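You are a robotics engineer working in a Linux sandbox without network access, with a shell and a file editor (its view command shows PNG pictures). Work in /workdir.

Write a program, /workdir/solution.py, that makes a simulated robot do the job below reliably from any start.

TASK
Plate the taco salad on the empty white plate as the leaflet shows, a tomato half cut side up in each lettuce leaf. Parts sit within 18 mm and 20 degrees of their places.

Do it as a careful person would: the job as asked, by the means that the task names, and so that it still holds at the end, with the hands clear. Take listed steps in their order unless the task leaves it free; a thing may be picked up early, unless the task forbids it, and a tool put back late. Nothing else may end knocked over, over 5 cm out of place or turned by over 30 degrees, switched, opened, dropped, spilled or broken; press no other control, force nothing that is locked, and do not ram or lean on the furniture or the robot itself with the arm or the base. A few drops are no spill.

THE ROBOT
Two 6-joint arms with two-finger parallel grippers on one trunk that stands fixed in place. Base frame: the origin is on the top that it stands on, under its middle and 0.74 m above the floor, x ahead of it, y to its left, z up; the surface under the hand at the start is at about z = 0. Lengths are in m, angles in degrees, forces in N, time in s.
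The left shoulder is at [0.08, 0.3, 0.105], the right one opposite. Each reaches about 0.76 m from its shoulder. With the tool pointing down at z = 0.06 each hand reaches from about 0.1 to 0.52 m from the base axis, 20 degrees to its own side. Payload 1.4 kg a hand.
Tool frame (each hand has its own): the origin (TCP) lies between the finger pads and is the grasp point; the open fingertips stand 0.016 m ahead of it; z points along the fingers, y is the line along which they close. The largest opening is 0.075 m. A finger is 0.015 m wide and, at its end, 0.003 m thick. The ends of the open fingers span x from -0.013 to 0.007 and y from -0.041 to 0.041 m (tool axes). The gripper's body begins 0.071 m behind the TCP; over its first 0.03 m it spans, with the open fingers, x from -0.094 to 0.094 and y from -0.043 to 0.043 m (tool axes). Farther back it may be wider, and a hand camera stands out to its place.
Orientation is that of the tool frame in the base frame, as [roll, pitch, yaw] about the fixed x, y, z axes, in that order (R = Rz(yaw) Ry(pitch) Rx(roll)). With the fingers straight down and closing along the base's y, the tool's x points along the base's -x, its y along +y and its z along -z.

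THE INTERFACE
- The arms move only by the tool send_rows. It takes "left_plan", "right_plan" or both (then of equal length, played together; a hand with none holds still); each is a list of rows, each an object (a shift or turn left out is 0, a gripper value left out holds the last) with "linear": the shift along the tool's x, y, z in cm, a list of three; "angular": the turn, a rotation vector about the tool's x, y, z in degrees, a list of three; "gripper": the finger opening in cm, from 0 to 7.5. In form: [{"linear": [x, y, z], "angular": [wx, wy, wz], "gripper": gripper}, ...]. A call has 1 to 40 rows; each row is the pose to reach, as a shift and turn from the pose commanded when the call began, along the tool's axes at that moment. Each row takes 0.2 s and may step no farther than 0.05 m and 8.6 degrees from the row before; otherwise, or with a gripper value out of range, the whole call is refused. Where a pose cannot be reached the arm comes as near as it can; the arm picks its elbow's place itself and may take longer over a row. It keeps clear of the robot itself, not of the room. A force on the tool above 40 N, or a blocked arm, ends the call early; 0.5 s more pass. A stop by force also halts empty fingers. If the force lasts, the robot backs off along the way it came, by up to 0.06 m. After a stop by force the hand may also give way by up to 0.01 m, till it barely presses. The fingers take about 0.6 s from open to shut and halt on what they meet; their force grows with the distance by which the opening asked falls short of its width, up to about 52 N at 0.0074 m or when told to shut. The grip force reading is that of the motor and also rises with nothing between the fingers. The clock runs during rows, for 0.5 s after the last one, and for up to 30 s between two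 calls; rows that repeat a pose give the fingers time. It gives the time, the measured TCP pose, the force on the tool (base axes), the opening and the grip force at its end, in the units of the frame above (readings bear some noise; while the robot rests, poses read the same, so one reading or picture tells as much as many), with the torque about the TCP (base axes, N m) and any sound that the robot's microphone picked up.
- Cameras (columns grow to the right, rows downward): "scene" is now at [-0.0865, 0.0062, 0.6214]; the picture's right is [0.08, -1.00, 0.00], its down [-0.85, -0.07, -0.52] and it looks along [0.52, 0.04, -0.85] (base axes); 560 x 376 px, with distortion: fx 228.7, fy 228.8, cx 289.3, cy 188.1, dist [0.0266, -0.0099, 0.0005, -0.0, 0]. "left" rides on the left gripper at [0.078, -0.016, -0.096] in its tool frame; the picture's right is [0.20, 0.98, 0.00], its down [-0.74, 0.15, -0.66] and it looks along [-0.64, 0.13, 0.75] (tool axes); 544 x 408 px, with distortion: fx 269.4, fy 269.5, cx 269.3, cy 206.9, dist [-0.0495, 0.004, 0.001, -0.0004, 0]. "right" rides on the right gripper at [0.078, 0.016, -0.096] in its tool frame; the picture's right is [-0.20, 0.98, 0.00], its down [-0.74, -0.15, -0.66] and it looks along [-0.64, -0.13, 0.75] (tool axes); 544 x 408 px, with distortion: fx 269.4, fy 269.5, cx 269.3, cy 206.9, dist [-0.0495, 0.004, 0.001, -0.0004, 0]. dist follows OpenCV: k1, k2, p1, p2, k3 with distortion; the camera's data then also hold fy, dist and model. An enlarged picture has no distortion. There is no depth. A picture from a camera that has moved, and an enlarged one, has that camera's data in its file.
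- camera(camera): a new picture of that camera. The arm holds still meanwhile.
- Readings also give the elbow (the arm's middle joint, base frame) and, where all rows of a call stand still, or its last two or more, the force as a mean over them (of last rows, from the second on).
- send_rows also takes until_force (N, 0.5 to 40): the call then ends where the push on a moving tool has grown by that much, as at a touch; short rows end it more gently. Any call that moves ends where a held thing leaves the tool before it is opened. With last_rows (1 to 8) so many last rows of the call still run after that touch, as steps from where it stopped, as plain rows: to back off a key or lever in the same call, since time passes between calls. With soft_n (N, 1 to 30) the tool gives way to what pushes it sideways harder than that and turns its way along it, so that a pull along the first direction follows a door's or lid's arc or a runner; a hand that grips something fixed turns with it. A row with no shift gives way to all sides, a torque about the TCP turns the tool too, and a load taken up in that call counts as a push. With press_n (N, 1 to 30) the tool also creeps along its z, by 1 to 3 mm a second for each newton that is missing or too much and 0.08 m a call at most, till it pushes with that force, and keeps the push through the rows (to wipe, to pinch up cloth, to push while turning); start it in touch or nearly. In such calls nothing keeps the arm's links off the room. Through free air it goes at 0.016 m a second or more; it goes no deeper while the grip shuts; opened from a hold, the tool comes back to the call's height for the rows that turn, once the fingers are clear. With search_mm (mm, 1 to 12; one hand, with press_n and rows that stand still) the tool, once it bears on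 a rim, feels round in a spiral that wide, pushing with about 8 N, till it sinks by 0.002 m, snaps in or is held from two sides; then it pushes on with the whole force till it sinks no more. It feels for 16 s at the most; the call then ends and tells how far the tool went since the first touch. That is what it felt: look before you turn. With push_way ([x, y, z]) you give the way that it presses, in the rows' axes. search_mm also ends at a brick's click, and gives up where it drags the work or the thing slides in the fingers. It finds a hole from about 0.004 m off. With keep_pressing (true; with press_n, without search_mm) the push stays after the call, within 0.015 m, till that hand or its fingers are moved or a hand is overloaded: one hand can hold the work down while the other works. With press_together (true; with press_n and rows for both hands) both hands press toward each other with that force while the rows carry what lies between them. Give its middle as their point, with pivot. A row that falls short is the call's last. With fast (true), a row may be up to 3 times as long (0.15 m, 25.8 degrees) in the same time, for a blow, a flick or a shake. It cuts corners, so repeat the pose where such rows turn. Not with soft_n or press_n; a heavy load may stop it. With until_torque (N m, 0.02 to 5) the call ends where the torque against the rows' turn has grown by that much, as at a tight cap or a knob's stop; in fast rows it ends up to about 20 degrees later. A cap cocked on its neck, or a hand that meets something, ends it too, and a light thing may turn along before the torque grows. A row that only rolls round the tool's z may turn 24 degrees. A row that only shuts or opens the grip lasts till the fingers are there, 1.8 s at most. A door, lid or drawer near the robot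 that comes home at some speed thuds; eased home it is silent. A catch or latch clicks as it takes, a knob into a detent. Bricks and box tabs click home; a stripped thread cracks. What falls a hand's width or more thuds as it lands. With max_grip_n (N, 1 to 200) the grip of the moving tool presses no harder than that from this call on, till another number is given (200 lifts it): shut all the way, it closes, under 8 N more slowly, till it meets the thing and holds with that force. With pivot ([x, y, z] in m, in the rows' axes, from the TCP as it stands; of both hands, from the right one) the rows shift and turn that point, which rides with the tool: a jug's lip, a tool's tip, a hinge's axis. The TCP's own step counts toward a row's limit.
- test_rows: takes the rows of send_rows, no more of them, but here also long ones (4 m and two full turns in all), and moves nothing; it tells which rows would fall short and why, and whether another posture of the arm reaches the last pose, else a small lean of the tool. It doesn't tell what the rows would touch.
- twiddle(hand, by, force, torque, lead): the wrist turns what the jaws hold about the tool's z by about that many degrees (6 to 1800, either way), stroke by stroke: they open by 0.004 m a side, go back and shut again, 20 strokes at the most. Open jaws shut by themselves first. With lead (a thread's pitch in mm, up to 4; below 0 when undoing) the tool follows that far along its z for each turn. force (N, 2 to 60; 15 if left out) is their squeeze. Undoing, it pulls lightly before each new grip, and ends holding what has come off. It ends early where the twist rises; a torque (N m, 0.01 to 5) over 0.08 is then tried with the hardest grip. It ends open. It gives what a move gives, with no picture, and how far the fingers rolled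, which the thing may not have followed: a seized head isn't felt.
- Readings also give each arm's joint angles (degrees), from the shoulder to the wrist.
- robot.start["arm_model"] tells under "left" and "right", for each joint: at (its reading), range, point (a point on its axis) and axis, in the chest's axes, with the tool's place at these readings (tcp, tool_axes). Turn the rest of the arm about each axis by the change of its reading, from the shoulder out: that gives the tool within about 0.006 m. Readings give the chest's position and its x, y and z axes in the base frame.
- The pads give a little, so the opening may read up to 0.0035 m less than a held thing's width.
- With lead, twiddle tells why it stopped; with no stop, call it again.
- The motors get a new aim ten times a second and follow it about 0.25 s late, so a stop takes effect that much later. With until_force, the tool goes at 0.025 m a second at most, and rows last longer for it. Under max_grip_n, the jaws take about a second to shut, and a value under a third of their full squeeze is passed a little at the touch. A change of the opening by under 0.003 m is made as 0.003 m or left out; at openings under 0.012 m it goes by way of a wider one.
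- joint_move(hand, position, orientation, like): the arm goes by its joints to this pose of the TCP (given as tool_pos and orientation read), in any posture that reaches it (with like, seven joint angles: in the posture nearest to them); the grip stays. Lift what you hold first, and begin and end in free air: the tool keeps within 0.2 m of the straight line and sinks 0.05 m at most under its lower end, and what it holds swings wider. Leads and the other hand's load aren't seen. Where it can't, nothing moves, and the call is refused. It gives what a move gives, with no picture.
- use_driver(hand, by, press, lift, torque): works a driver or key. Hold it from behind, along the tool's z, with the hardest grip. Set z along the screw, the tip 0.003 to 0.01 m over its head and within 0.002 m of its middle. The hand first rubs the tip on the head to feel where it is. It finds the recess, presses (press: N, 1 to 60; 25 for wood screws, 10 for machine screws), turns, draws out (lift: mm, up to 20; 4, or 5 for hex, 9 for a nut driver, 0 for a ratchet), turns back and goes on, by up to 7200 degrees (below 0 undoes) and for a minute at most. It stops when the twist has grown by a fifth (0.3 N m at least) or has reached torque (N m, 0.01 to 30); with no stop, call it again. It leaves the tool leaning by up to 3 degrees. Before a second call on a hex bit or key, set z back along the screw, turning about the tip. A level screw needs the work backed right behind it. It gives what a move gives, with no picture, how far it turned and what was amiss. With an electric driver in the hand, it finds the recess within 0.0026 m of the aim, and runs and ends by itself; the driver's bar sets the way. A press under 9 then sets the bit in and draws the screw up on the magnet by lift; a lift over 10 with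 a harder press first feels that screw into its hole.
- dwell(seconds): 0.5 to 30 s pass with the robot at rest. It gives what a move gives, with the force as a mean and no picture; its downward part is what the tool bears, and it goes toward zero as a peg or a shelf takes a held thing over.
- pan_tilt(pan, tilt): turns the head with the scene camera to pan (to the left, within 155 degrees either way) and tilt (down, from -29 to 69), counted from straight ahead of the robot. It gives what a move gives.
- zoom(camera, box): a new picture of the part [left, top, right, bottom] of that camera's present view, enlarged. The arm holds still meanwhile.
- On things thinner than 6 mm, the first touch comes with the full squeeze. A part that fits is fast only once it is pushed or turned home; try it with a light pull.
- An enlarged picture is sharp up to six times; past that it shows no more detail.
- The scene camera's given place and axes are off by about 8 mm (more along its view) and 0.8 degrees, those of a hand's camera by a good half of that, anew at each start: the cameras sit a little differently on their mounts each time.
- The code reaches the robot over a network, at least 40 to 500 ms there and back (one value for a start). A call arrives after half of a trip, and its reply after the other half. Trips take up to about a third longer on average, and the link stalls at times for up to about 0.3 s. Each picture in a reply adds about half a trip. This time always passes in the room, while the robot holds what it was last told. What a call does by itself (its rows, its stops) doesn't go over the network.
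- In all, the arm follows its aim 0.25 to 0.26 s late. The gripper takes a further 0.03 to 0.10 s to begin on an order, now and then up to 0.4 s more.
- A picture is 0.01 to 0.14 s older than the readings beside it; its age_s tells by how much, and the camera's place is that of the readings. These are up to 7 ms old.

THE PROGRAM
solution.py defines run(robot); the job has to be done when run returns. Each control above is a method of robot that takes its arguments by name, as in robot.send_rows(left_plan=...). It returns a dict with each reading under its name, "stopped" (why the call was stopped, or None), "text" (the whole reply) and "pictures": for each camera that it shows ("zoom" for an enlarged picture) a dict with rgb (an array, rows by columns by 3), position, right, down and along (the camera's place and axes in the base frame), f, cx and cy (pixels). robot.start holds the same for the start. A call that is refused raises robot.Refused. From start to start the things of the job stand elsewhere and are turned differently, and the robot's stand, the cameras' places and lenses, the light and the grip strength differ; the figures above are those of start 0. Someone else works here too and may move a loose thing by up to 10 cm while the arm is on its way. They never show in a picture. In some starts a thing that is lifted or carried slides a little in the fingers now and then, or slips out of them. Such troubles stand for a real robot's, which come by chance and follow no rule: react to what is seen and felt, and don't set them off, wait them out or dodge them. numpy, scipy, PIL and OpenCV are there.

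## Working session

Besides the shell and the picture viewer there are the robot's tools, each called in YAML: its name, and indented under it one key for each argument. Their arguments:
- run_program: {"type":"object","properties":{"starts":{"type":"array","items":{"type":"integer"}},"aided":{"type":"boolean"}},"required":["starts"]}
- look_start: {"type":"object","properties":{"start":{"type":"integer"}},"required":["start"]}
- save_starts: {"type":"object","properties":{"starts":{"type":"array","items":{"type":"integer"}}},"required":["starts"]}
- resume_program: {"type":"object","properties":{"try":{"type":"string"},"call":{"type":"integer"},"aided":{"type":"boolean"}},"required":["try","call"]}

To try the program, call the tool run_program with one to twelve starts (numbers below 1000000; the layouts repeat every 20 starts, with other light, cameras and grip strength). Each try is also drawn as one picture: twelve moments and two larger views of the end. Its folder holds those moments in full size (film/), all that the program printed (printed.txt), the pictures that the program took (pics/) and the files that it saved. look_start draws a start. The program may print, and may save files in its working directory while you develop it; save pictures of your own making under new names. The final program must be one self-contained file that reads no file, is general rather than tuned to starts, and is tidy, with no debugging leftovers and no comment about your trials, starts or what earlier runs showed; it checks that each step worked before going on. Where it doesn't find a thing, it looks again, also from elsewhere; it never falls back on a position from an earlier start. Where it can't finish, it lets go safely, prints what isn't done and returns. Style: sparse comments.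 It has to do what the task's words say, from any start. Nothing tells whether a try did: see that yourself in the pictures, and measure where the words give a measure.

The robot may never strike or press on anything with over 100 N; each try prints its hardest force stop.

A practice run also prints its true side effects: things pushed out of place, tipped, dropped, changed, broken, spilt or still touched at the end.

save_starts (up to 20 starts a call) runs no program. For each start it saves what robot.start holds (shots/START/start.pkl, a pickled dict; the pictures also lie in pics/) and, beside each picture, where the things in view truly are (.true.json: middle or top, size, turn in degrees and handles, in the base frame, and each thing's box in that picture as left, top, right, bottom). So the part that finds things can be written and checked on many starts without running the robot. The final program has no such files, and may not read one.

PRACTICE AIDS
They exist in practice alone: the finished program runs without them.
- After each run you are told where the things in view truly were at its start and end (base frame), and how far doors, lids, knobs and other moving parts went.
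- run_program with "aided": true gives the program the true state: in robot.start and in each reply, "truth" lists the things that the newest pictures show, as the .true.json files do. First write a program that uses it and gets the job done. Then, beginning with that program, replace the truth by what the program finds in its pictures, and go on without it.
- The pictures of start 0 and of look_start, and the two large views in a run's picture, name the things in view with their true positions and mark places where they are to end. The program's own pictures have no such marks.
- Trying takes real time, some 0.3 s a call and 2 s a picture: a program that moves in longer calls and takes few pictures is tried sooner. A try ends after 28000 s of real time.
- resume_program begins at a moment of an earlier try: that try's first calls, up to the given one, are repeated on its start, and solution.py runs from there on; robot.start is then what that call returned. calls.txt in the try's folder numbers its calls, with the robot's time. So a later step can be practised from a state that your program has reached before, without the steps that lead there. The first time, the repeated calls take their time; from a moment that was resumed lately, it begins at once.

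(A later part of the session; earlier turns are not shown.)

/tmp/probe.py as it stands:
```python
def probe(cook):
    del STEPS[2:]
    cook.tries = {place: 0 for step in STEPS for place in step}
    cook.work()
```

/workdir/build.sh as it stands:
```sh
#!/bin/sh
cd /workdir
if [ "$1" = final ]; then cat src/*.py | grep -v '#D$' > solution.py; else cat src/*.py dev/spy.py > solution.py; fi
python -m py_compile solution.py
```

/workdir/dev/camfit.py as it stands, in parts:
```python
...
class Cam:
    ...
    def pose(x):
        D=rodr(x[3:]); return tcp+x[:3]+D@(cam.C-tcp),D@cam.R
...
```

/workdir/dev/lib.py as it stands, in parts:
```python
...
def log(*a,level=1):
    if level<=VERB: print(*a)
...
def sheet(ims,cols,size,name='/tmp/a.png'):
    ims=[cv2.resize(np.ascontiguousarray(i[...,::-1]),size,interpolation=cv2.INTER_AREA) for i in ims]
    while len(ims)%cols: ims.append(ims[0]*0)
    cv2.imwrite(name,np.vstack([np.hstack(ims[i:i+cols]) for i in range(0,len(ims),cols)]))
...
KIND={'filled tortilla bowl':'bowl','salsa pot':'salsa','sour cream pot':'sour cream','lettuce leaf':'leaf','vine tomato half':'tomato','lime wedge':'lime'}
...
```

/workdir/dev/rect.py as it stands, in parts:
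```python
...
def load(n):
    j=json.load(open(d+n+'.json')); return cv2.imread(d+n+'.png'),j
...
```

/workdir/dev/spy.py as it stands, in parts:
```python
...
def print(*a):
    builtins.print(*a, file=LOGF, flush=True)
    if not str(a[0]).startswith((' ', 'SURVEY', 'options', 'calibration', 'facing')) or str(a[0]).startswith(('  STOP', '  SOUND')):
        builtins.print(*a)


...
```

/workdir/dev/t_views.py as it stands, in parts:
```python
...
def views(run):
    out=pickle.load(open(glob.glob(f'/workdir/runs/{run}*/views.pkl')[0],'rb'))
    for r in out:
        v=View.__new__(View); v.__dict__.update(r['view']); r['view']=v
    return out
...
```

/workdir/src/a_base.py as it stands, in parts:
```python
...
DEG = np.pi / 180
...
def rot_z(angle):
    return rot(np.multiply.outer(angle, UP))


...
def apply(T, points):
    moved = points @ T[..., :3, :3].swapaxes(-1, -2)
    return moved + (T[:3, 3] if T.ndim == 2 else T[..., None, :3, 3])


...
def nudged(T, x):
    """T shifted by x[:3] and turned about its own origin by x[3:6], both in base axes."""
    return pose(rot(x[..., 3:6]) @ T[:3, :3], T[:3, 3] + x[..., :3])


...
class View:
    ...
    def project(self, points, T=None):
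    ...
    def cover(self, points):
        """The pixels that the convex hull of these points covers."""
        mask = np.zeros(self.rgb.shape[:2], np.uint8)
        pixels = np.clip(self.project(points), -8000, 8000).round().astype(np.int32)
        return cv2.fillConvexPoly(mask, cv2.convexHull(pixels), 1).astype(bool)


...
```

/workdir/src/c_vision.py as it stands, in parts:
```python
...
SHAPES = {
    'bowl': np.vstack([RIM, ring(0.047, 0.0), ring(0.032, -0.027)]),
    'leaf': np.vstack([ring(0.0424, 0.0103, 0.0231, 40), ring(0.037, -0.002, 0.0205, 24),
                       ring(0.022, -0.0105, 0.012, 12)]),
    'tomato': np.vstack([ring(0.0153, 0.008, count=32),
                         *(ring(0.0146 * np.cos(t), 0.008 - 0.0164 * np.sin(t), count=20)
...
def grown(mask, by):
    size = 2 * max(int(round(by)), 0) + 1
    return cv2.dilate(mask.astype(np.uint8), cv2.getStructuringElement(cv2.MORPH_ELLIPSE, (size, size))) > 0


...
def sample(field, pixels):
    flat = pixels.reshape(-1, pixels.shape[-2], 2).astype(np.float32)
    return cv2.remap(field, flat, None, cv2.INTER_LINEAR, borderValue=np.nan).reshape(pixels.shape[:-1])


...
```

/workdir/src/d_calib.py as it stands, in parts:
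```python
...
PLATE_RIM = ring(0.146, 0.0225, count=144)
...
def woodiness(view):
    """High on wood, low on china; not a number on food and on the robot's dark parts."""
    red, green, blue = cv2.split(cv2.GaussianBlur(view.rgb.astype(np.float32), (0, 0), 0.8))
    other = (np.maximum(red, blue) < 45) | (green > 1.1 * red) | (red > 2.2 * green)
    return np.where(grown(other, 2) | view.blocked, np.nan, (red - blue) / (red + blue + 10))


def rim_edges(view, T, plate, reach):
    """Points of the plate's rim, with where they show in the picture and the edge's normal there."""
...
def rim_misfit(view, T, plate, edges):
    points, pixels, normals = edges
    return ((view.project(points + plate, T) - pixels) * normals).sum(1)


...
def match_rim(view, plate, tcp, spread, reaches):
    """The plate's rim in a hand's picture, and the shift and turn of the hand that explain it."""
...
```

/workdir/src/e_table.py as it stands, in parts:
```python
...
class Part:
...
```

```bash
cd /workdir/dev; cat spy.py mkresume.py; cat ed.py; ls ../runs/081_start97 ../runs/083_start101; ls ../runs | wc -l; df -h /workdir | tail -1
```

```text
import pickle, time, atexit
VIEWS = []
import builtins
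LOGF = open('log.txt', 'w')


def print(*a):
    builtins.print(*a, file=LOGF, flush=True)
    if not str(a[0]).startswith((' ', 'SURVEY', 'options', 'calibration', 'facing')) or str(a[0]).startswith(('  STOP', '  SOUND')):
        builtins.print(*a)


def score(things, facing):
    plate = np.array([t for t in things if t['name'] == 'serving plate'][0]['centre'])
    out = []
    for step in STEPS:
        for kind, b in step:
            a = facing + (b or 0) * DEG
            spot = plate + (b is not None) * CIRCLE * heading(np.array(a))
            c = [t for t in things if KIND.get(t['name']) == kind]
            if not c:
                out.append(kind[:3] + '?')
                continue
            t = min(c, key=lambda t: np.linalg.norm((t['centre'] - spot)[:2]))
            turn = wrap(t['yaw'] - (a + FACING[kind]) / DEG, 180 if kind == 'leaf' else 360) if kind in FACING else None
            out.append(f"{kind[:3]}{np.linalg.norm((t['centre'] - spot)[:2]) * 1e3:.0f}" + (f"/{turn:.0f}" if turn is not None else '') + (f"t{t['tilt']}" if t.get('tilt', 0) > 3 else ''))
    return ' '.join(out)


def keep_view(label, view, part, before, arm):
    VIEWS.append(dict(label=label, view=dict(view.__dict__), kind=part.kind, T=part.T, before=before, tool=arm.tool, width=arm.width, side=arm.side, truth=TRUE['things'], n=TRUE['robot'].n))


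np.set_printoptions(linewidth=200, suppress=True, precision=1, legacy='1.25')
VERB = 1
TRUE = {'things': [], 'robot': None, 'calls': []}
KIND = {'filled tortilla bowl': 'bowl', 'salsa pot': 'salsa', 'sour cream pot': 'sour cream', 'lettuce leaf': 'leaf', 'vine tomato half': 'tomato', 'lime wedge': 'lime'}


def log(*a, level=1):
    if level <= VERB:
        print(*[np.round(x, 2) if isinstance(x, tuple) and x and isinstance(x[0], float) and 0 else ('(%.2f %.2f)' % x if isinstance(x, tuple) and x and isinstance(x[0], (float, np.floating)) else x) for x in a])


class Spy:
    def __init__(self, robot):
        self.r, self.start, self.Refused = robot, robot.start, robot.Refused
        self.n = 0
        TRUE['robot'] = self

    def __getattr__(self, name):
        def call(**k):
            reply = getattr(self.r, name)(**k)
            self.n += 1
            if reply.get('truth') and reply.get('pictures'):
                TRUE['things'] = reply['truth']
            if reply.get('stopped'):
                print('  STOP', self.n, reply['stopped'])
            for line in reply['text'].split('\n'):
                if 'sound' in line or 'heard' in line:
                    print('  SOUND', self.n, line)
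            TRUE['calls'].append((name, k, {a: b for a, b in reply.items() if a != 'text'}))
            return reply
        return call


def truth_of(part):
    near = [t for t in TRUE['things'] if KIND.get(t['name']) == part.kind]
    if not near:
        return ''
    t = min(near, key=lambda t: np.linalg.norm(np.array(t['centre']) - part.T[:3, 3]))
    return f"| err {(part.T[:3, 3] - t['centre']) * 1e3} yaw {wrap(yaw_of(part.T) / DEG - t['yaw'], 180):.0f} ttilt {t['tilt']} z {t['centre'][2]}"


def report(cook):
    t = cook.table
    out = []
    for place in cook.tries:
        p = cook.occupant(place, 2)
        if p:
            out.append(f"{place[0][:3]}{cook.fault(p, place)*10:.0f}/{p.verdict[0]*10:.0f}")
    TRUE.setdefault('parts', []).append((TRUE['robot'].n, t.plate, [(p.kind, p.T) for p in t.parts]))
    worst = max(t.parts, key=lambda p: p.verdict[0])
    print('SURVEY', TRUE['robot'].n, len(t.parts), t.missing() or '', 'worst', worst.kind, round(worst.verdict[0], 2), ' '.join(out))


def final(cook):
    atexit.unregister(final)
    pickle.dump(VIEWS, open('views.pkl', 'wb'))
    pickle.dump((dict(TRUE['robot'].start), TRUE['calls'], TRUE.get('parts'), cook.head.seat, cook.head.white, cook.table.leaflet, cook.table.facing, [(a.offsets, a.seat, a.white) for a in cook.arms]), open('calls.pkl', 'wb'))
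    print('FINAL tries', {k: round(v, 1) for k, v in cook.tries.items() if v > 1.3}, 'cpu', round(time.process_time()))
    if TRUE['things'] and cook.table.facing is not None:
        cook.head.look()
        print('SCORE', score(TRUE['things'], round(cook.table.facing / (15 * DEG)) * 15 * DEG))


def slant(tool):
    return round(np.degrees(np.arccos(min(1, -tool[2, 2]))))
"""usage: mkresume.py RUN probe.py [prefix] -> solution.py that restores RUN's calibration and calls probe(cook)"""
import pickle,glob,sys,base64,zlib,os
os.system('/workdir/build.sh')
d=glob.glob(f'/workdir/runs/{sys.argv[1]}')[0]
st,calls,parts,seat,white,leaflet,facing,arms=pickle.load(open(d+'/calls.pkl','rb'))
for p in st['pictures'].values(): p['rgb']=p['rgb']*0
blob=base64.b64encode(zlib.compress(pickle.dumps((st,parts[-1][1],seat,white,leaflet,facing,arms))))
src=open('/workdir/solution.py').read()
src+=f'''
BLOB={blob!r}
{sys.argv[3] if len(sys.argv)>3 else ''}
def run(robot):
    import base64,zlib
    st,plate,seat,white,leaflet,facing,arms=pickle.loads(zlib.decompress(base64.b64decode(BLOB)))
    robot=Spy(robot); robot.start=st
    cook=Cook(robot); atexit.register(final,cook)
    now=robot.dwell(seconds=0.5)
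    for a,c in zip(cook.arms,arms):
        a.offsets,a.seat,a.white=c; a.take(now); a.aim=a.read
    t=cook.table; cook.head.seat,cook.head.white,t.leaflet,t.facing,t.plate=seat,white,leaflet,facing,plate
    cook.prepare=lambda:None
    probe(cook)
    final(cook)
'''+open(sys.argv[2]).read()
open('/workdir/solution.py','w').write(src)
def sub(f,*pairs):
    f='/workdir/'+(f if '/' in f else 'src/'+f); s=open(f).read()
    for a,b in zip(pairs[::2],pairs[1::2]):
        assert a in s,(f,a[:60]); s=s.replace(a,b)
    open(f,'w').write(s)
def cut(f,a,b,new):
    f='/workdir/'+(f if '/' in f else 'src/'+f); s=open(f).read(); i=s.index(a); j=s.index(b,i) if b else len(s); open(f,'w').write(s[:i]+new+s[j:])
../runs/081_start97:
calls.txt
film.png
log.txt
printed.txt
solution.py
views.pkl

../runs/083_start101:
calls.pkl
calls.txt
film
film.png
log.txt
pics
printed.txt
solution.py
views.pkl
180
/dev/vda        252G  5.6G   76G   7% /
```

```bash
cd /workdir; grep -h "^  rim" runs/0{79,80,81,83}_*/printed.txt | head -5; grep -h "rim \[" runs/0{79,80,81,83}_*/printed.txt | wc -l; cat dev/t_views.py | head -60
```

```text
0
from lib import *
def views(run):
    out=pickle.load(open(glob.glob(f'/workdir/runs/{run}*/views.pkl')[0],'rb'))
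    for r in out:
        v=View.__new__(View); v.__dict__.update(r['view']); r['view']=v
    return out
def mask_of(M,k): return None if k=='bowl' else M.masks[OUTLINES[k] if k in OUTLINES else LIPS[k][0]]
def crop(v,kind,Ts,txt,mask=None,S=240):
    px=v.project(Part(kind,Ts[0]).points); c=px.mean(0); r=max(np.ptp(px,axis=0).max()*0.8,10); k=S/2/r
    A=np.array([[k,0,S/2-c[0]*k],[0,k,S/2-c[1]*k]])
    im=cv2.warpAffine(np.ascontiguousarray(v.rgb),A,(S,S)); im=(255*(im/255)**.75).astype(np.uint8)
    if mask is not None:
        m=cv2.warpAffine(mask.astype(np.uint8)*255,A,(S,S))>127
        cv2.drawContours(im,cv2.findContours(m.astype(np.uint8),cv2.RETR_LIST,cv2.CHAIN_APPROX_NONE)[0],-1,(255,255,0),1)
    for T,col in zip(Ts,[(255,0,255),(0,255,255)]):
        sh=RIM if kind=='bowl' else POT_LIPS[0] if kind in LIPS else SHAPES[kind]
        p=(v.project(apply(T,sh))@A[:,:2].T+A[:,2]).astype(np.int32)
        cv2.polylines(im,[p if kind=='bowl' else cv2.convexHull(p)],True,col,1)
    cv2.putText(im,txt,(2,12),0,.45,(255,255,255),1); return im
if __name__=='__main__':
    V=views(sys.argv[1]); ims=[]
    for i,r in enumerate(V):
        if (r['label'] in sys.argv[2].split(',') or str(i) in sys.argv[2].split(',')) and (len(sys.argv)<4 or r['kind'][:4] in sys.argv[3]):
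            M=Matcher(r['view'],r['T'][:3,3])
            ims.append(crop(r['view'],r['kind'],[r['T'],r['before']],f"{i} {r['label']} n{r['n']} {r['side'][0]}",mask_of(M,r['kind'])))
    sheet(ims[:24],6,(240,240))
```

```bash
cd /workdir; cat > /tmp/rs.py <<'E'
import glob,re,numpy as np
R=[]
for f in sorted(glob.glob('runs/0[78]*/log.txt')):
    for l in open(f):
        m=re.match(r'  rim \[(\d+), (\d+)\] (\d+) \[(.*)\]',l)
        if m: R.append((f[5:17],int(m[1]),int(m[2]),int(m[3]),*map(float,m[4].split())))
print(len(R))
A=np.array([r[1:] for r in R])
wide=A[:,1]>1.2*A[:,0]
cnt=np.where(wide,A[:,1],A[:,0]); e=A[:,3:]
acc=(cnt>np.maximum(18,.35*A[:,2]))&(np.linalg.norm(e,axis=1)<30)
print('acc',acc.sum(),'wide',(acc&wide).sum())
print('z pct',np.percentile(e[acc,2],[0,1,5,50,95,99,100]),'xy',np.percentile(np.hypot(*e[acc,:2].T),[50,90,99,100]))
for r,a,w in zip(R,acc,wide):
    if a and (w or abs(r[6])>10 or np.hypot(r[4],r[5])>13): print(r,'wide' if w else '')
print('rejected')
for r,a,w in zip(R,acc,wide):
    if not a and r[3]>=20: print(r)
E
python /tmp/rs.py | head -120
```

```text
1733
acc 1714 wide 15
z pct [-23.3    -4.374  -2.1     0.      1.8     3.974  20.6  ] xy [ 1.47648231  5.31507291 11.40347609 20.2514197 ]
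('070_start44/', 54, 55, 58, -2.4, -14.4, -0.3) 
('070_start51/', 35, 35, 37, 0.3, 13.7, 0.5) 
('070_start53/', 40, 49, 61, -1.4, -7.5, -1.2) wide
('077_start53/', 35, 43, 52, -0.2, -9.5, -1.6) wide
('077_start62/', 43, 43, 45, 13.0, 2.1, 2.4) 
('077_start63/', 44, 59, 70, -2.3, -9.6, -3.2) wide
('077_start65/', 24, 33, 49, 1.7, -3.7, 9.9) wide
('077_start68/', 43, 46, 75, 3.7, 7.3, -23.3) 
('077_start68/', 24, 24, 24, -2.5, -8.8, 20.6) 
('079_start64/', 10, 22, 35, -8.5, -3.8, -6.8) wide
('079_start73/', 41, 53, 58, -1.4, -8.6, 0.9) wide
('079_start75/', 10, 19, 36, -5.3, -6.9, -3.1) wide
('079_start77/', 38, 51, 52, -2.1, -15.8, 2.6) wide
('079_start82/', 46, 46, 46, 5.2, -16.7, -1.6) 
('080_start80/', 31, 31, 43, 6.4, 1.4, -21.2) 
('080_start80/', 53, 71, 67, -7.5, -1.3, 19.5) wide
('080_start82/', 35, 37, 53, -0.4, -2.7, -17.1) 
('080_start83/', 40, 51, 62, -3.5, -11.1, -2.7) wide
('080_start88/', 19, 29, 36, -2.7, -8.7, -1.3) wide
('080_start93/', 45, 45, 44, 14.8, -11.6, -1.0) 
('080_start93/', 45, 45, 44, 14.9, -10.3, -0.6) 
('080_start93/', 40, 49, 56, -1.8, -9.3, -1.8) wide
('081_start85/', 45, 59, 52, -16.6, -11.6, 5.7) wide
('083_start106', 34, 43, 55, -2.7, -9.7, -0.4) wide
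('083_start106', 15, 20, 31, -8.6, -16.8, 12.5) wide
('083_start106', 41, 43, 59, 8.5, 15.5, -6.2) 
rejected
('070_start46/', 16, 15, 24, 0.8, -0.3, -1.2)
('077_start61/', 6, 17, 32, 0.6, 186.5, -0.9)
('077_start61/', 44, 55, 86, -27.2, 25.6, 0.1)
('077_start65/', 47, 61, 74, -27.0, -9.4, 42.8)
('077_start67/', 43, 42, 50, -14.2, -40.8, -0.1)
('079_start66/', 16, 16, 27, 0.6, -1.6, -1.5)
('080_start81/', 50, 65, 72, -25.8, -5.0, 58.4)
('081_start73/', 5, 5, 31, 3.1, 0.7, 7.7)
('081_start73/', 42, 52, 46, -4.9, -19.0, 25.7)
('081_start79/', 17, 18, 25, 1.7, 0.2, -0.4)
('081_start97/', 16, 16, 37, 3.0, 2.0, 1.8)
('083_start108', 13, 14, 33, 1.2, -0.3, 2.1)
```

```bash
cd /workdir; tail -42 runs/081_start97/log.txt | cut -c1-200; cat dev/lib.py
```

```text
  shut True 0.0406 6.8 tilt 0 opening 64 elbow 118
  in hand 0.15 [-0.  -0.9 -0. ] [-1.  -1.5  0.1] 0.0406 7.3 | err [ 4.1 -8.8  0.4] yaw 4 ttilt 0 z 0.053
  rim [16, 16] 37 [3.  2.  1.8]
  set down 1.4 tilt 2 lean 0 off [0. 0. 0.] elbow 112
  rim [21, 21] 30 [3.3 2.7 1.4]
  put (0.24 1.00) [1.2 1.8 1.1] yaw 76 tilt 0 | err [ 6.7 -6.2  1.1] yaw 3 ttilt 0 z 0.012
SURVEY 507 10 ['sour cream'] worst bowl 0.45 bow3/4 lea2/3 lea3/3 lea2/4 tom2/2 tom5/2 tom4/3 sal2/2
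options [(2.5, -115, 'l', False), (3.6, -115, 'r', False)]
  hover lime True (0.10 1.00) shift [-0.5 -4.   0.2] z 0.5 tilt 0 | err [ 2.4 -0.8  0.5] yaw 1 ttilt 0 z 0.012
  shut True 0.0403 6.7 tilt 0 opening 64 elbow 104
  in hand 0.46 [1.9 0.9 1.7] [ 0.6 -3.7 -0.3] 0.0403 6.3 | err [3.6 6.1 1.5] yaw 1 ttilt 1 z 0.052
  rim [49, 50] 50 [-0.5 -2.   1. ]
  set down 1.1 tilt 4 lean 0 off [ 0. -0.  0.] elbow 89
  rim [62, 62] 64 [ 0.2 -0.5 -0.1]
  put (0.60 1.00) [-2.1 -0.2 -1.4] yaw 0 tilt 0 | err [ 1.3  1.8 -1.4] yaw 1 ttilt 0 z 0.018
SURVEY 544 10 ['sour cream'] worst tomato 0.49 bow3/4 lea2/2 lea4/3 lea2/4 tom2/2 tom5/3 tom3/5 sal2/2 lim1/3
options [(9.6, 115, 'r', True), (14.6, 115, 'r', False)]
  hover lime True (0.17 1.00) shift [ 1.1 -0.8 -0.8] z 6.0 tilt 0 | err [ 2.3  2.  -1. ] yaw 3 ttilt 0 z 0.019
  shut True 0.0403 6.3 tilt 0 opening 64 elbow 130
  in hand 0.18 [-0.3 -1.6 -0.4] [-0.1 -1.6  0.1] 0.0403 7.2 | err [10.8 -2.1  2.3] yaw 3 ttilt 0 z 0.052
  rim [29, 30] 44 [-2.1 -3.7 -1.6]
  set down 0.2 tilt 2 lean 0 off [ 0. -0.  0.] elbow 102
  rim [56, 57] 56 [-0.1  0.3  0.6]
  put (0.33 1.00) [-3.4 -0.7  2.2] yaw 1 tilt 0 | err [ 7.1 -6.7  2.2] yaw 3 ttilt 0 z 0.012
SURVEY 583 10 ['sour cream'] worst tomato 0.48 bow3/4 lea2/3 lea4/3 lea2/4 tom2/2 tom5/3 tom3/5 sal2/2 lim1/3
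options [(4.5, 115, 'l', False), (11.0, 115, 'r', False)]
  hover lime True (0.41 1.00) shift [-0.5 -2.7  2. ] z 2.1 tilt 0 | err [ 2.3 -0.1  2.1] yaw -0 ttilt 0 z 0.012
  shut True 0.0403 7.4 tilt 10 opening 64 elbow 112
  detour 31 0.85 0.42
  in hand 0.68 [ 0.8 -0.   0.5] [-0.6  0.1  0.1] 0.0403 6.6 | err [ 4.5  4.8 -0.9] yaw 1 ttilt 4 z 0.07
  rim [73, 74] 109 [-2.8 -3.4  1.6]
  set down 3.4 tilt 14 lean 4 off [1.2 3.3 0.9] elbow 124
  rim [82, 83] 108 [ 0.2  0.6 -0.1]
  put (0.62 1.00) [2.4 1.5 2.3] yaw -3 tilt 0 | err [2.5 0.4 2.3] yaw -2 ttilt 0 z 0.018
SURVEY 619 10 ['sour cream'] worst tomato 0.49 bow3/4 lea2/3 lea4/3 lea2/4 tom2/2 tom5/3 tom3/5 sal2/1 lim3/4 lim1/2
SURVEY 632 10 ['sour cream'] worst tomato 0.49 bow3/4 lea2/2 lea4/3 lea2/4 tom2/2 tom5/3 tom3/5 sal2/1 lim3/4 lim1/3
options []
  lost sour cream [223.6 218.1  18.2] (1.57 1.00)
SURVEY 652 10 ['sour cream'] worst tomato 0.49 bow3/4 lea2/2 lea4/3 lea2/4 tom2/2 tom6/2 tom3/5 sal2/1 lim3/3 lim1/3
Not done: sour cream at -156 degrees
FINAL tries {('sour cream', -156): 5, ('salsa', 156): 2.0} cpu 72
SCORE bow6/6 lea2/1 lea6/-3 lea5/-4 tom6 tom8 tom5 sou152t38 sal3 lim4/-1 lim3/-1
import pickle,glob,sys,os
for _f in sorted(glob.glob('/workdir/src/[a-y]_*.py')): exec(compile(open(_f).read(),_f,'exec'))
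VERB=1
def log(*a,level=1):
    if level<=VERB: print(*a)
np.set_printoptions(linewidth=200,suppress=True,precision=1,legacy='1.25')
def load(run): return pickle.load(open(glob.glob(f'/workdir/runs/{run}*/rec.pkl')[0],'rb'))
def sheet(ims,cols,size,name='/tmp/a.png'):
    ims=[cv2.resize(np.ascontiguousarray(i[...,::-1]),size,interpolation=cv2.INTER_AREA) for i in ims]
    while len(ims)%cols: ims.append(ims[0]*0)
    cv2.imwrite(name,np.vstack([np.hstack(ims[i:i+cols]) for i in range(0,len(ims),cols)]))
class FakeRobot:
    def __init__(s,st): s.start=st
RUNS=['006_start0']+['007_start%d'%s for s in (1,2,7,9,12,14,15,16,17)]
def loadr(run): return pickle.load(open(f'/workdir/runs/{run}/rec.pkl','rb'))
def white(rec,st,cam):
    r=[r for r in rec if r['cam']==cam and r['what'] in('all','calib')][0]
    v=View(r['pic']); m=v.cover(ring(0.08,0)+np.array(st['truth'][0]['centre']))&(v.rgb.max(2)>70)
    return np.median(v.rgb[m],0)
KIND={'filled tortilla bowl':'bowl','salsa pot':'salsa','sour cream pot':'sour cream','lettuce leaf':'leaf','vine tomato half':'tomato','lime wedge':'lime'}
def calibrated(run):
    """views with calibrated poses, truth shifted into the calibration's frame"""
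    st,rec=loadr(run); seat,c=pickle.load(open(f'/tmp/cal_{run}.pkl','rb'))
    arms={s:Arm(FakeRobot(st),s) for s in c}; full=View(rec[0]['pic']); out=[]
    for r in rec:
        v=View(r['pic'])
        if r['cam']=='scene': v.T=full.given@seat@inv(full.given)@v.given
        else:
            a=arms[r['cam']]; v.tool=a.true_pose(r['read'],c[a.side][0]); v.T=v.tool@c[a.side][1]@inv(r['read'])@v.given
        v.white=white(rec,st,r['cam']); r['view']=v
    return st,rec
```

```bash
cd /workdir; show(){ echo "== $1"; grep -n -B$3 -A$4 -F -- "$2" runs/$1/log.txt | cut -c1-170; tail -1 runs/$1/log.txt; }; show 077_start68 "-23.3]" 3 5; show 080_start80 "-21.2]" 3 5; show 080_start82 "-17.1]" 3 5; show 081_start85 "[45, 59]" 3 4;  show 083_start106 "[15, 20]" 3 7
```

```text
== 077_start68
79-  rim [40, 38] 43 [-0.9  0.9  2. ]
80-  set down 0.5 tilt 9 lean 14 off [0. 0. 0.] elbow 107
81-  miss [-1.6  0.3  1.6] [0.  0.9 2.7] then [-0.5 -0.5  0.3]
82:  rim [43, 46] 75 [  3.7   7.3 -23.3]
83-  put (0.44 1.00) [-10.2   5.4  -3.7] yaw 53 tilt 20 | err [ 2.4 -0.9 -3.3] yaw 13 ttilt 0 z 0.008
84-SURVEY 286 11  worst bowl 0.53 bow3/5 lea2/4 lea1/3 lea3/3 tom1/2 tom4/3
85-options [(2.4, 68, 'l', False), (13.1, 68, 'r', False)]
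86-  hover tomato True (0.04 1.00) shift [-3.6 -0.7  2.1] z 1.6 tilt 0 | err [2.2 0.1 2. ] yaw 17 ttilt 0 z 0.008
87-  touch 29.2 1.2
SCORE bow2/-7 lea3/-2 lea5/0 lea4/-1 tom1 tom4 tom7 sou4 sal3 lim3/0 lim2/0
== 080_start80
54-  shut True 0.0444 2.8 tilt 10 opening 61 elbow 128
55-  detour 25 2.41 0.45
56-  in hand 0.41 [-0.2 -0.1  0. ] [-2.1  2.4  0.8] 0.0444 2.4 | err [-7.9  1.7  1.3] yaw 0 ttilt 11 z 0.051
57:  rim [31, 31] 43 [  6.4   1.4 -21.2]
58-  set down 6.6 tilt 22 lean 12 off [3.5 0.  3.5] elbow 52
59-  rim [53, 71] 67 [-7.5 -1.3 19.5]
60-  put (0.34 1.00) [-4.7 -0.6  0.2] yaw 1 tilt 0 | err [-7.5 -0.8 -0.3] yaw 0 ttilt 0 z 0.017
61-SURVEY 209 11  worst tomato 0.48 bow1/4 lea3/3 lea1/3
62-options [(8.7, 68, 'r', True), (9.7, 68, 'r', False)]
SCORE bow2/0 lea5/1 lea7/-4 lea2/-1 tom5 tom5 tom4 sou2 sal3 lim2/1 lim3/3
== 080_start82
48-  hover leaf True (0.48 1.00) shift [-5.6 -8.  -2.6] z 4.8 tilt 0 | err [ 2.  -9.5 -2.7] yaw 2 ttilt 0 z 0.018
49-  shut True 0.0445 2.5 tilt 0 opening 68 elbow 69
50-  in hand 0.41 [1.2 0.2 1. ] [ 2.   2.6 -1.2] 0.0445 2.9 | err [ 5.  11.4  4. ] yaw 3 ttilt 1 z 0.047
51:  rim [35, 37] 53 [ -0.4  -2.7 -17.1]
52-  set down 0.1 tilt 3 lean 0 off [0. 0. 0.] elbow 135
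53-  rim [56, 57] 55 [ 4.4 -9.9  8.8]
54-  put (0.43 1.00) [ 2.8 -9.4 -0.5] yaw -2 tilt 0 | err [11.7 -1.4 -1. ] yaw 2 ttilt 0 z 0.011
55-SURVEY 213 11  worst leaf 0.46 bow2/3 lea2/4 lea1/3
56-options [(5.7, 68, 'l', False), (11.3, 68, 'r', False)]
SCORE bow2/-3 lea4/-3 lea4/-3 lea3/-1 tom8 tom8 tom98 sou1 sal2 lim225/-96 lim105/134
== 081_start85
86-  leaf 0.3 0.62 5.7
87-  set down 3.5 tilt 27 lean 10 off [0.  0.  0.1] elbow 45
88-  miss [ 1.  -0.7  3.3] [-0.2  0.4 -3. ] then [-0.3 -0.5 -3. ]
89:  rim [45, 59] 52 [-16.6 -11.6   5.7]
90-  put (0.12 0.19) [-0.3 -0.5  0. ] yaw 90 tilt 0 | err [-3.9  6.2  0.4] yaw -37 ttilt 0 z 0.017
91-SURVEY 292 11  worst lime 0.59 bow3/5 lea3/3 lea4/3 lea2/4 tom2/2 tom4/2 tom4/2
92-options [(2.5, 156, 'l', False), (2.6, -156, 'l', False)]
93-  hover salsa True (0.13 1.00) shift [-4.4 -2.1  4.6] z 9.6 tilt 0 | err [-9.   2.8  2.6] yaw 50 ttilt 0 z 0.022
SCORE bow4/5 lea1/1 lea8/4 lea6/-1 tom2 tom6 tom4 sou7 sal3 lim4/5 lim5/5
== 083_start106
157-  hover lime True (0.17 1.00) shift [-1.1  0.1 -1.2] z 5.6 tilt 0 | err [-1.8 -5.5 -1.4] yaw 0 ttilt 0 z 0.019
158-  shut True 0.0406 6.9 tilt 0 opening 64 elbow 128
159-  in hand 0.13 [-0.1  0.1  0.1] [-0.5 -1.6 -0.5] 0.0406 7.0 | err [ 2.1 -6.1  1.2] yaw 1 ttilt 1 z 0.054
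160:  rim [15, 20] 31 [ -8.6 -16.8  12.5]
161-  set down 0.1 tilt 2 lean 0 off [0. 0. 0.] elbow 103
162-  miss [-1.   1.4  1.1] [ 0.6  1.2 11.8] then [ 0.7  1.  11.3]
163-  relieved 11.3 [ 0.5 -1.4 13.7]
164-  miss [-0.4 -0.1 -0.7] [ 0.5  0.7 11.4] then [ 0.3  0.8 10.9]
165-  relieved 10.9 [ 0.2 -0.7 12. ]
166-  rim [41, 43] 59 [ 8.5 15.5 -6.2]
167-  put (0.67 1.00) [ 8.9 15.4  4. ] yaw -1 tilt 0 | err [ 2.7 -6.6  4. ] yaw -1 ttilt 0 z 0.012
SCORE bow4/1 lea5/1 lea3/2 lea4/0 tom5 tom3 tom3 sou4 sal4 lim5/1 lim2/1
```

```bash
cd /workdir/dev; cat > t_rim.py <<'E'
from t_views import *
def plate_of(r):
    return np.array([t for t in r['truth'] if t['name']=='serving plate'][0]['centre'])*[1,1,0]
def nth(run,key):
    n=0
    for l in open(glob.glob(f'/workdir/runs/{run}*/log.txt')[0]):
        if l.startswith('  in hand'): n+=1
        if key in l: return n-1
if __name__=='__main__':
  ims=[]
  for run,key in (('080_start80','-21.2]'),('080_start82','-17.1]'),('083_start106','[15, 20]')):
    V=[r for r in views(run) if r['label']=='hand']; r=V[nth(run,key)]; v=r['view']
    try: plate=plate_of(r)
    except IndexError:
        plate=[plate_of(q) for q in views(run) if any(t['name']=='serving plate' for t in q['truth'])][-1]
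    v.blocked=v.blocked|grown(v.cover(apply(r['T'],SHAPES[r['kind']])),12)
    im=v.rgb.copy()
    for s,col in ((((0.004,0.012),(14,7,3)),(255,0,255)),(((0.008,0.015),(30,14,7,3)),(0,255,255))):
        e,x=match_rim(v,plate,r['tool'][:3,3],*s); print(run,len(e[0]),x[:3]*1e3,np.degrees(x[3:]))
        for p in e[1]: cv2.circle(im,tuple(int(a) for a in p),2 if col[0] else 4,col,1)
    for p in v.project(PLATE_RIM+plate): cv2.circle(im,tuple(int(a) for a in p),1,(255,0,0),-1)
    ims.append(im)
  sheet(ims,3,(544,408))
E
python t_rim.py
```

```text
Traceback (most recent call last):
  File "/workdir/dev/t_rim.py", line 12, in <module>
    V=[r for r in views(run) if r['label']=='hand']; r=V[nth(run,key)]; v=r['view']
                  ~~~~~^^^^^
  File "/workdir/dev/t_views.py", line 3, in views
    out=pickle.load(open(glob.glob(f'/workdir/runs/{run}*/views.pkl')[0],'rb'))
                         ~~~~~~~~~~~~~~~~~~~~~~~~~~~~~~~~~~~~~~~~~~~~^^^
IndexError: list index out of range
```

View /tmp/a.png

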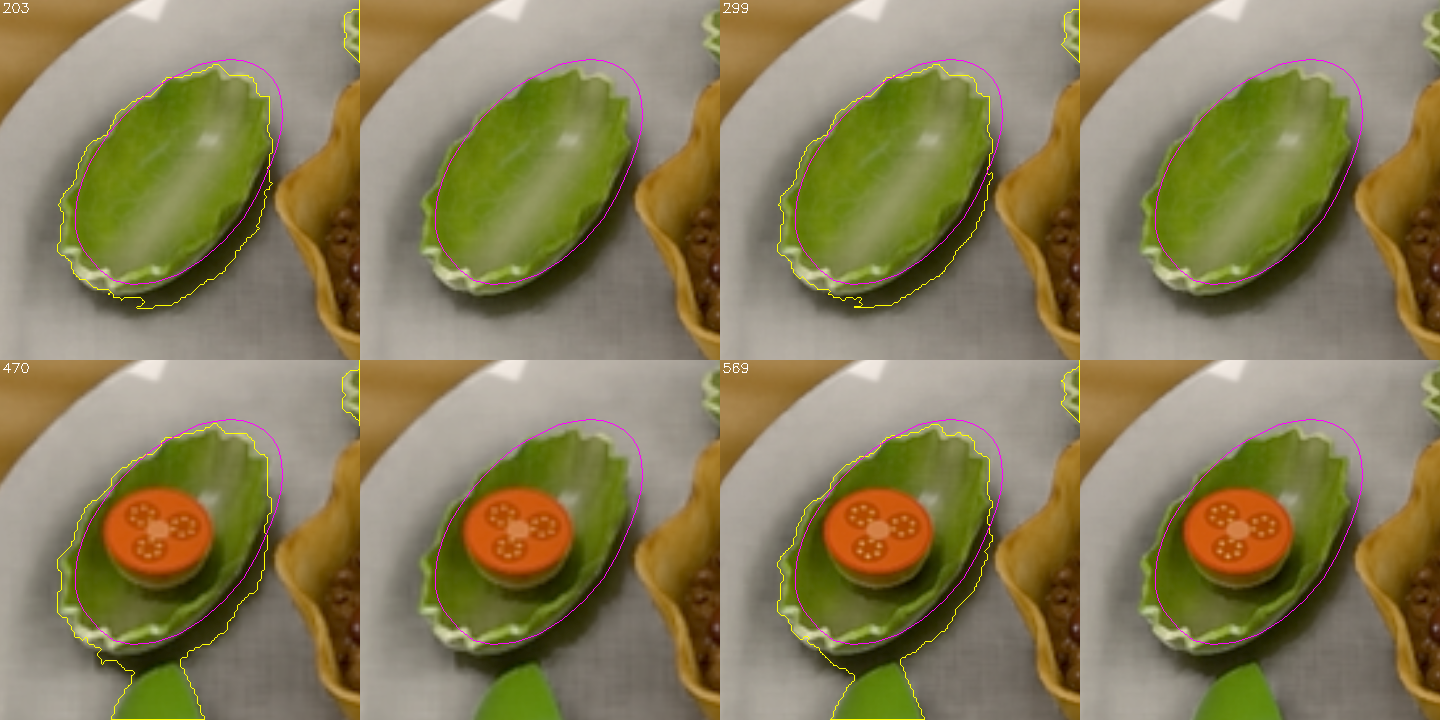

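```bash
cd /workdir; ls runs/*/views.pkl | sed 's/runs.//;s/.views.pkl//' | tr '\n' ' '; echo; ls runs/*/calls.pkl | sed 's/runs.//;s/.calls.pkl//' | tr '\n' ' '; ls runs/082_start101 runs/082_start101/pics | head -20; cd dev; sed -i "s/(('080_start80','-21.2\]'),('080_start82','-17.1\]'),/(/; s/'\[15, 20\]'))/'[15, 20]'),)/" t_rim.py; python t_rim.py
```

```text
011_start0 011_start1 012_start1 012_start14 042_start1 044_start14 044_start6 045_start7 046_start12 046_start17 046_start19 046_start34 046_start7 058_start12 059_start13 061_start13 062_start12 064_start1 064_start2 064_start34 064_start7 069_start2 069_start40 069_start43 069_start44 069_start45 069_start46 069_start49 070_start44 070_start51 070_start54 070_start55 070_start58 070_start59 073_start54 075_start54 076_start54 077_start53 077_start54 077_start56 077_start61 077_start62 077_start63 077_start65 077_start67 077_start68 077_start70 077_start72 078_start54 079_start66 079_start69 079_start73 079_start74 079_start75 079_start78 079_start79 079_start94 080_start71 080_start81 080_start82 080_start83 080_start87 080_start88 081_start62 081_start71 081_start77 081_start80 081_start82 081_start85 081_start87 081_start91 081_start93 081_start97 083_start101 083_start106 083_start108 
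011_start1 042_start1 069_start46 073_start54 076_start54 078_start54 083_start101 083_start106 083_start108 runs/082_start101:
calls.txt
film
film.png
pics
printed.txt
solution.py

runs/082_start101/pics:
000_left.json
000_left.png
000_right.json
000_right.png
000_scene.json
000_scene.png
006_scene.json
006_scene.png
010_left.json
010_left.png
014_left.json
083_start106 20 [ 2.3 -1.9  2.1] [-0.1 -2.9 -0.4]
083_start106 22 [  1.7 -11.5   6.7] [-0.1 -5.9 -0.5]
```

```bash
cd /workdir/dev; sed -i "s/for run,key in ((/for run,key in (('080_start82','-17.1]'),(/" t_rim.py; python t_rim.py
```

```text
080_start82 36 [-2.1 -7.9 -8.1] [-0.8  0.  -0.4]
080_start82 37 [-2.  -7.8 -9.9] [-0.5 -0.  -0.1]
083_start106 20 [ 2.3 -1.9  2.1] [-0.1 -2.9 -0.4]
083_start106 22 [  1.7 -11.5   6.7] [-0.1 -5.9 -0.5]
```

View /tmp/a.png

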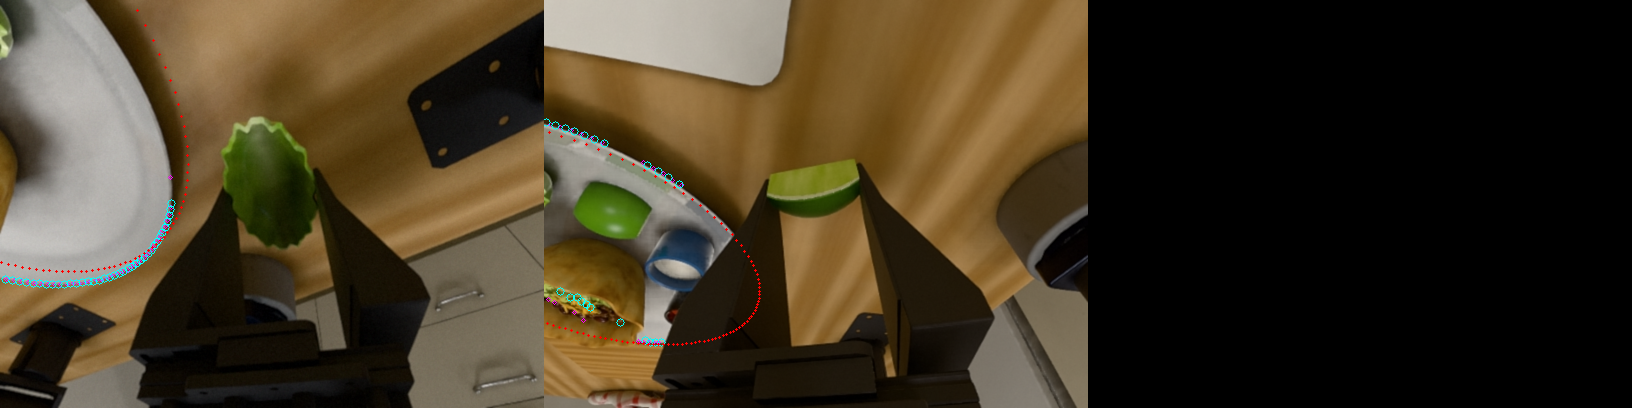

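```bash
cd /workdir/dev; nproc; cat > t_rim2.py <<'E'
from t_views import *
from multiprocessing import Pool
def mr(view, plate, tcp, spread, reaches, loss):
    def moved(x):
        return nudged(pose(p=tcp), x) @ pose(p=-tcp) @ view.T
    x, spread = np.zeros(6), np.array(spread)
    for reach in reaches:
        edges = rim_edges(view, moved(x), plate, reach)
        x = least_squares(lambda x: np.r_[rim_misfit(view, moved(x), plate, edges) / 3, x / spread / 3], x,
                          loss='cauchy', f_scale=max(reach / 15, 0.25), x_scale=spread, ftol=1e-3).x
    return edges, least_squares(lambda x: np.r_[rim_misfit(view, moved(x), plate, edges) / loss, x / spread], x,
                                x_scale=spread, ftol=1e-3).x
def al(v,plate,tcp,z,loss):
    ahead=(PLATE_RIM+plate)[(PLATE_RIM+plate-v.T[:3,3])@v.T[:3,2]>0.04]
    due=np.isfinite(sample(woodiness(v),v.project(ahead))).sum() if len(ahead) else 0
    fits=[mr(v,plate,tcp,[a,a,z or a,b,b,b],re,loss) for a,b,re in ((0.004,0.012,(14,7,3)),(0.008,0.015,(30,14,7,3)))]
    c=[len(e[0]) for e,_ in fits]; best=int(c[1]>1.2*c[0]); e=fits[best][1][:3]
    ok=c[best]>max(18,.35*due) and np.linalg.norm(e)<.03
    return np.r_[e*ok,ok,due]
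VAR=[(0,0,3),(1,0,3),(1,.002,3),(1,.002,5),(1,.0012,3)]
def one(run):
    V=views(run); out=[]; plate=None; known={}
    def tr(r):
        c=[np.array(t['centre']) for t in r['truth'] if KIND.get(t['name'])==r['kind']]
        return min(c,key=lambda p:np.linalg.norm(p-r['T'][:3,3])) if c else None
    d=[r['T'][:3,3]-tr(r) for r in V if r['label']=='put' and tr(r) is not None]
    if len(d)<5: return []
    off=np.median(d,0)*[1,1,0]
    for i,r in enumerate(V):
        for t in r['truth']:
            if t['name']=='serving plate': plate=np.array(t['centre'])*[1,1,0]+off
        if r['label']!='hand' or plate is None or tr(r) is None or not any(t['name']=='serving plate' for t in r['truth']): continue
        v=r['view']; b0=v.blocked|grown(v.cover(apply(r['T'],SHAPES[r['kind']])),12); b1=b0.copy()
        for t in r['truth']:
            k=KIND.get(t['name'])
            if k in('bowl',) and r['kind']!='bowl': b1|=grown(v.cover(Part(k,pose(rot_z(t['yaw']*DEG),np.array(t['centre'])+off)).points),4)
        want=tr(r)+off-r['T'][:3,3]; row=[]
        for hide,z,loss in VAR:
            v.blocked=b1 if hide else b0
            row.append(al(v,plate,r['tool'][:3,3],z,loss))
        out.append((run,i,r['kind'],want,np.array(row)))
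    return out
if __name__=='__main__':
    runs=[f.split('/')[-2] for f in sorted(glob.glob('/workdir/runs/0[78]*/views.pkl')) if int(f.split('/')[-2][:3])>=77]
    R=sum(Pool().map(one,runs,1),[]); pickle.dump(R,open('/tmp/rim.pkl','wb'))
    W=np.array([r[3] for r in R]); E=np.array([r[4] for r in R]); print(len(R))
    print('none',np.percentile(np.hypot(*W[:,:2].T)*1e3,[50,90,99,100]),np.percentile(np.abs(W[:,2])*1e3,[50,90,99,100]))
    for j,v in enumerate(VAR):
        d=(E[:,j,:3]-W)*1e3; ok=E[:,j,3]>0
        print(v,'ok',ok.sum(),'refuse',(~ok&(E[:,j,4]>=30)).sum(),'xy',np.percentile(np.hypot(*d[ok,:2].T),[50,90,99,100]),'z',np.percentile(np.abs(d[ok,2]),[50,90,99,100]))
E
time OMP_NUM_THREADS=1 python t_rim2.py
```

```text
2
527
none [ 3.1  6.1 11.1 48.1] [ 1.3  3.7  6.3 20.6]
(0, 0, 3) ok 521 refuse 5 xy [ 2.7  5.4 10.6 22.4] z [ 1.1  2.9  5.1 18.6]
(1, 0, 3) ok 519 refuse 4 xy [ 2.7  5.2  9.8 12.9] z [ 1.   2.9  5.  15.9]
(1, 0.002, 3) ok 519 refuse 4 xy [ 2.7  5.2  9.7 12.8] z [ 1.1  2.8  4.8 19.2]
(1, 0.002, 5) ok 519 refuse 4 xy [ 2.7  5.1  9.3 12.8] z [ 1.1  2.9  4.8 19.7]
(1, 0.0012, 3) ok 519 refuse 4 xy [ 2.8  5.5  9.8 12.7] z [ 1.2  3.2  5.  20.1]
real	1m52.193s
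user	2m45.476s
sys	0m48.723s
```

```bash
cd /workdir/dev; python - <<'E'
import pickle,numpy as np
np.set_printoptions(linewidth=220,suppress=True,precision=0)
for r in pickle.load(open('/tmp/rim.pkl','rb')):
    d=(r[4][:,:3]-r[3])*1e3
    if np.abs(d).max()>9 or (r[4][:,3]==0).any(): print(r[0],r[1],r[2][:4],'want',r[3]*1e3,'due',r[4][[0,1],4],[ (x[:3]*1e3).round().astype(int).tolist() if x[3] else None for x in r[4][:4]])
E
```

```text
077_start61 1 bowl want [-8. -3. -6.] due [32. 32.] [None, None, None, None]
077_start65 7 leaf want [ 0. -4.  0.] due [50. 22.] [None, [0, -1, -1], [0, -1, 0], [0, -1, 0]]
077_start67 27 sour want [-12. -47.  -1.] due [50. 50.] [None, None, None, None]
077_start68 34 lime want [-4. -6. 21.] due [23. 23.] [[-5, -2, 5], [-5, -2, 5], [-6, 0, 1], [-6, 0, 1]]
079_start66 34 lime want [ 0. -2. -2.] due [14. 14.] [None, None, None, None]
079_start66 40 lime want [-1. -3. -2.] due [27. 17.] [[15, -15, -2], None, None, None]
079_start73 1 bowl want [11.  1. -3.] due [42. 42.] [[2, 0, 2], [2, 0, 2], [2, 0, 1], [2, 0, 1]]
080_start87 10 leaf want [  6. -10.  -3.] due [34. 34.] [[1, 0, -3], [1, 0, -3], [1, -1, -1], [2, -1, -1]]
080_start88 40 lime want [-3.  4. -2.] due [36. 18.] [[-11, -17, 17], None, None, None]
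081_start85 10 leaf want [-2.  1.  1.] due [50. 50.] [[7, -4, 3], [7, -4, 3], [8, -3, 2], [7, -3, 1]]
081_start85 19 toma want [-1. -4. -3.] due [45. 45.] [[-1, 5, -3], [-1, 5, -3], [-3, 5, -3], [-3, 5, -2]]
081_start85 34 lime want [-3.  8. -1.] due [56. 54.] [[7, 0, 1], [7, 0, 1], [7, 0, 0], [7, 0, 0]]
081_start87 34 lime want [ 4. -8.  1.] due [51. 48.] [[2, 1, 0], [2, 1, 0], [2, 1, 0], [1, 1, 0]]
081_start97 33 lime want [ 0.  9. -0.] due [38. 38.] [None, None, None, None]
083_start106 43 lime want [-0. -0. -1.] due [30. 13.] [[6, -14, 4], None, None, None]
083_start108 34 lime want [-1.  2.  2.] due [34. 34.] [None, None, None, None]
```

```bash
cd /workdir/dev; cat t_calls.py | head -50; ls -t *.py | head -12; grep -n "lost\|SURVEY" ../runs/083_start101/log.txt | cut -c1-170 | tail -14
```

```text
from rep import *
r=Run(sys.argv[1]); lo,hi=map(int,sys.argv[2:4]); t0=0
for i,(n,k,rep) in enumerate(r.calls):
    if n=='send_rows':
        for a in r.arms:
            if a.side+'_plan' in k:
                rows=k[a.side+'_plan']; P=a.aim@pose(rot(np.radians(rows[-1]['angular'])),np.array(rows[-1]['linear'])/100)
                a.take(rep); a.aim=a.read if rep['stopped'] else P
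                if lo<=i+1<=hi: print(i+1,a.side[0],len(rows),f"{rep['time']-t0:.1f}s",'tool',a.tool[:3,3]*1e3,'off',(a.read-a.aim)[:3,3]*1e3,'g',round(rows[-1].get('gripper',-1)*10),f'{a.width*1e3:.1f}/{a.squeeze}','F',rep[a.side+'_contact_force'],'STOP' if rep['stopped'] else '')
        t0=rep['time']
t_rim2.py
t_rim.py
t_x.py
spy.py
final_082.py
judge.py
e.py
t_al3.py
t_al2.py
t_al.py
t_bias.py
t_tilt.py
79:SURVEY 266 11  worst leaf 1.05 bow3/5 lea3/3 lea2/10 lea1/7
90:SURVEY 299 11  worst leaf 1.06 bow3/5 lea3/3 lea2/11 lea1/7 tom4/3
101:SURVEY 329 11  worst leaf 1.05 bow3/5 lea3/3 lea2/10 lea1/7 tom4/3 tom4/3
113:SURVEY 361 11  worst leaf 1.04 bow3/5 lea3/3 lea2/10 lea1/7 tom4/3 tom5/3 tom5/3
123:SURVEY 388 11  worst leaf 1.03 bow3/5 lea3/3 lea2/10 lea1/7 tom4/3 tom5/3 tom4/3 sou2/1
132:SURVEY 416 11  worst leaf 1.05 bow3/5 lea3/3 lea2/10 lea1/7 tom4/3 tom5/3 tom5/3 sou2/2 sal2/2
142:SURVEY 442 11  worst leaf 1.3 bow3/5 lea3/3 lea2/13 lea1/7 tom4/2 tom5/3 tom4/3 sou2/1 sal2/2 lim2/5
151:SURVEY 470 11  worst leaf 1.16 bow3/5 lea3/3 lea2/12 lea2/6 tom4/4 tom5/3 tom5/3 sou2/1 sal2/3 lim3/6
161:  lost leaf [397.8  85.4  18.1] (1.30 0.97)
162:SURVEY 506 10 ['leaf'] worst leaf 0.72 bow3/5 lea3/3 lea1/7 tom4/3 tom5/3 tom5/3 sou2/2 sal2/2 lim2/5 lim2/3
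164:SURVEY 569 10 ['leaf'] worst leaf 0.72 bow3/5 lea3/3 lea1/7 tom4/3 tom5/3 tom5/3 sou2/2 sal2/2 lim2/5 lim2/3
166:SURVEY 632 10 ['leaf'] worst leaf 0.71 bow3/5 lea3/3 lea1/7 tom4/3 tom5/3 tom4/3 sou2/2 sal2/2 lim2/5 lim2/3
167:SURVEY 645 10 ['leaf'] worst leaf 0.7 bow3/5 lea3/3 lea1/7 tom4/3 tom5/3 tom4/3 sou2/2 sal2/2 lim2/5 lim2/3
169:SURVEY 709 10 ['leaf'] worst leaf 0.72 bow3/5 lea3/4 lea1/7 tom4/3 tom5/3 tom4/3 sou2/2 sal2/2 lim2/5 lim2/3
```

```bash
cd /workdir/dev; cat rep.py t_x.py | head -70
```

```text
from t_views import *
class Run:
    def __init__(s,name):
        s.dir=sorted(glob.glob(f'/workdir/runs/{name}')or glob.glob(f'/workdir/runs/{name}*'))[0]
        s.start,s.calls,s.parts,s.seat,s.white,s.leaflet,s.facing,arms=pickle.load(open(s.dir+'/calls.pkl','rb'))
        s.arms=[Arm(FakeRobot(s.start),side) for side in('left','right')]
        for a,c in zip(s.arms,arms): a.offsets,a.seat,a.white=c
    def head(s,n):
        """view of call n (1-based)"""
        full=[View(c[2]['pictures']['scene']) for c in s.calls[:n] if c[0]=='camera' and c[1]['camera']=='scene'][-1]
        v=View(list(s.calls[n-1][2]['pictures'].values())[0],s.white); v.T=full.given@s.seat@inv(full.given)@v.given; return v
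    def survey(s,k):
        n,plate,parts=s.parts[k]; i=n
        while s.calls[i-1][0]=='zoom': i-=1
        return [s.head(j) for j in range(i,n+1)],plate,[Part(*p) for p in parts]
def overlay(v,parts,mask=None,k=1.5):
    im=cv2.resize(np.ascontiguousarray(v.rgb),None,fx=k,fy=k,interpolation=cv2.INTER_CUBIC)
    if mask is not None: cv2.drawContours(im,cv2.findContours(cv2.resize(mask.astype(np.uint8),None,fx=k,fy=k,interpolation=cv2.INTER_NEAREST),cv2.RETR_LIST,cv2.CHAIN_APPROX_NONE)[0],-1,(255,255,0),1)
    for p in parts: cv2.polylines(im,[cv2.convexHull(np.clip((v.project(p.points)+.5)*k,-5000,5000).astype(np.int32))],True,(255,0,255),1)
    return im
from rep import *
r=Run('083_start101'); ims=[]
for k in (5,8,14,16):
    vs,plate,parts=r.survey(k); v=vs[1]; M=Matcher(v,plate)
    T=resting('leaf',pose(rot_z(158*DEG),plate+CIRCLE*heading(68*DEG)),FLOOR)
    ims+= [crop(v,'leaf',[T],str(r.parts[k][0]),M.masks['leafy'],S=360),crop(v,'leaf',[T],'',None,S=360)]
sheet(ims,4,(360,360))
```

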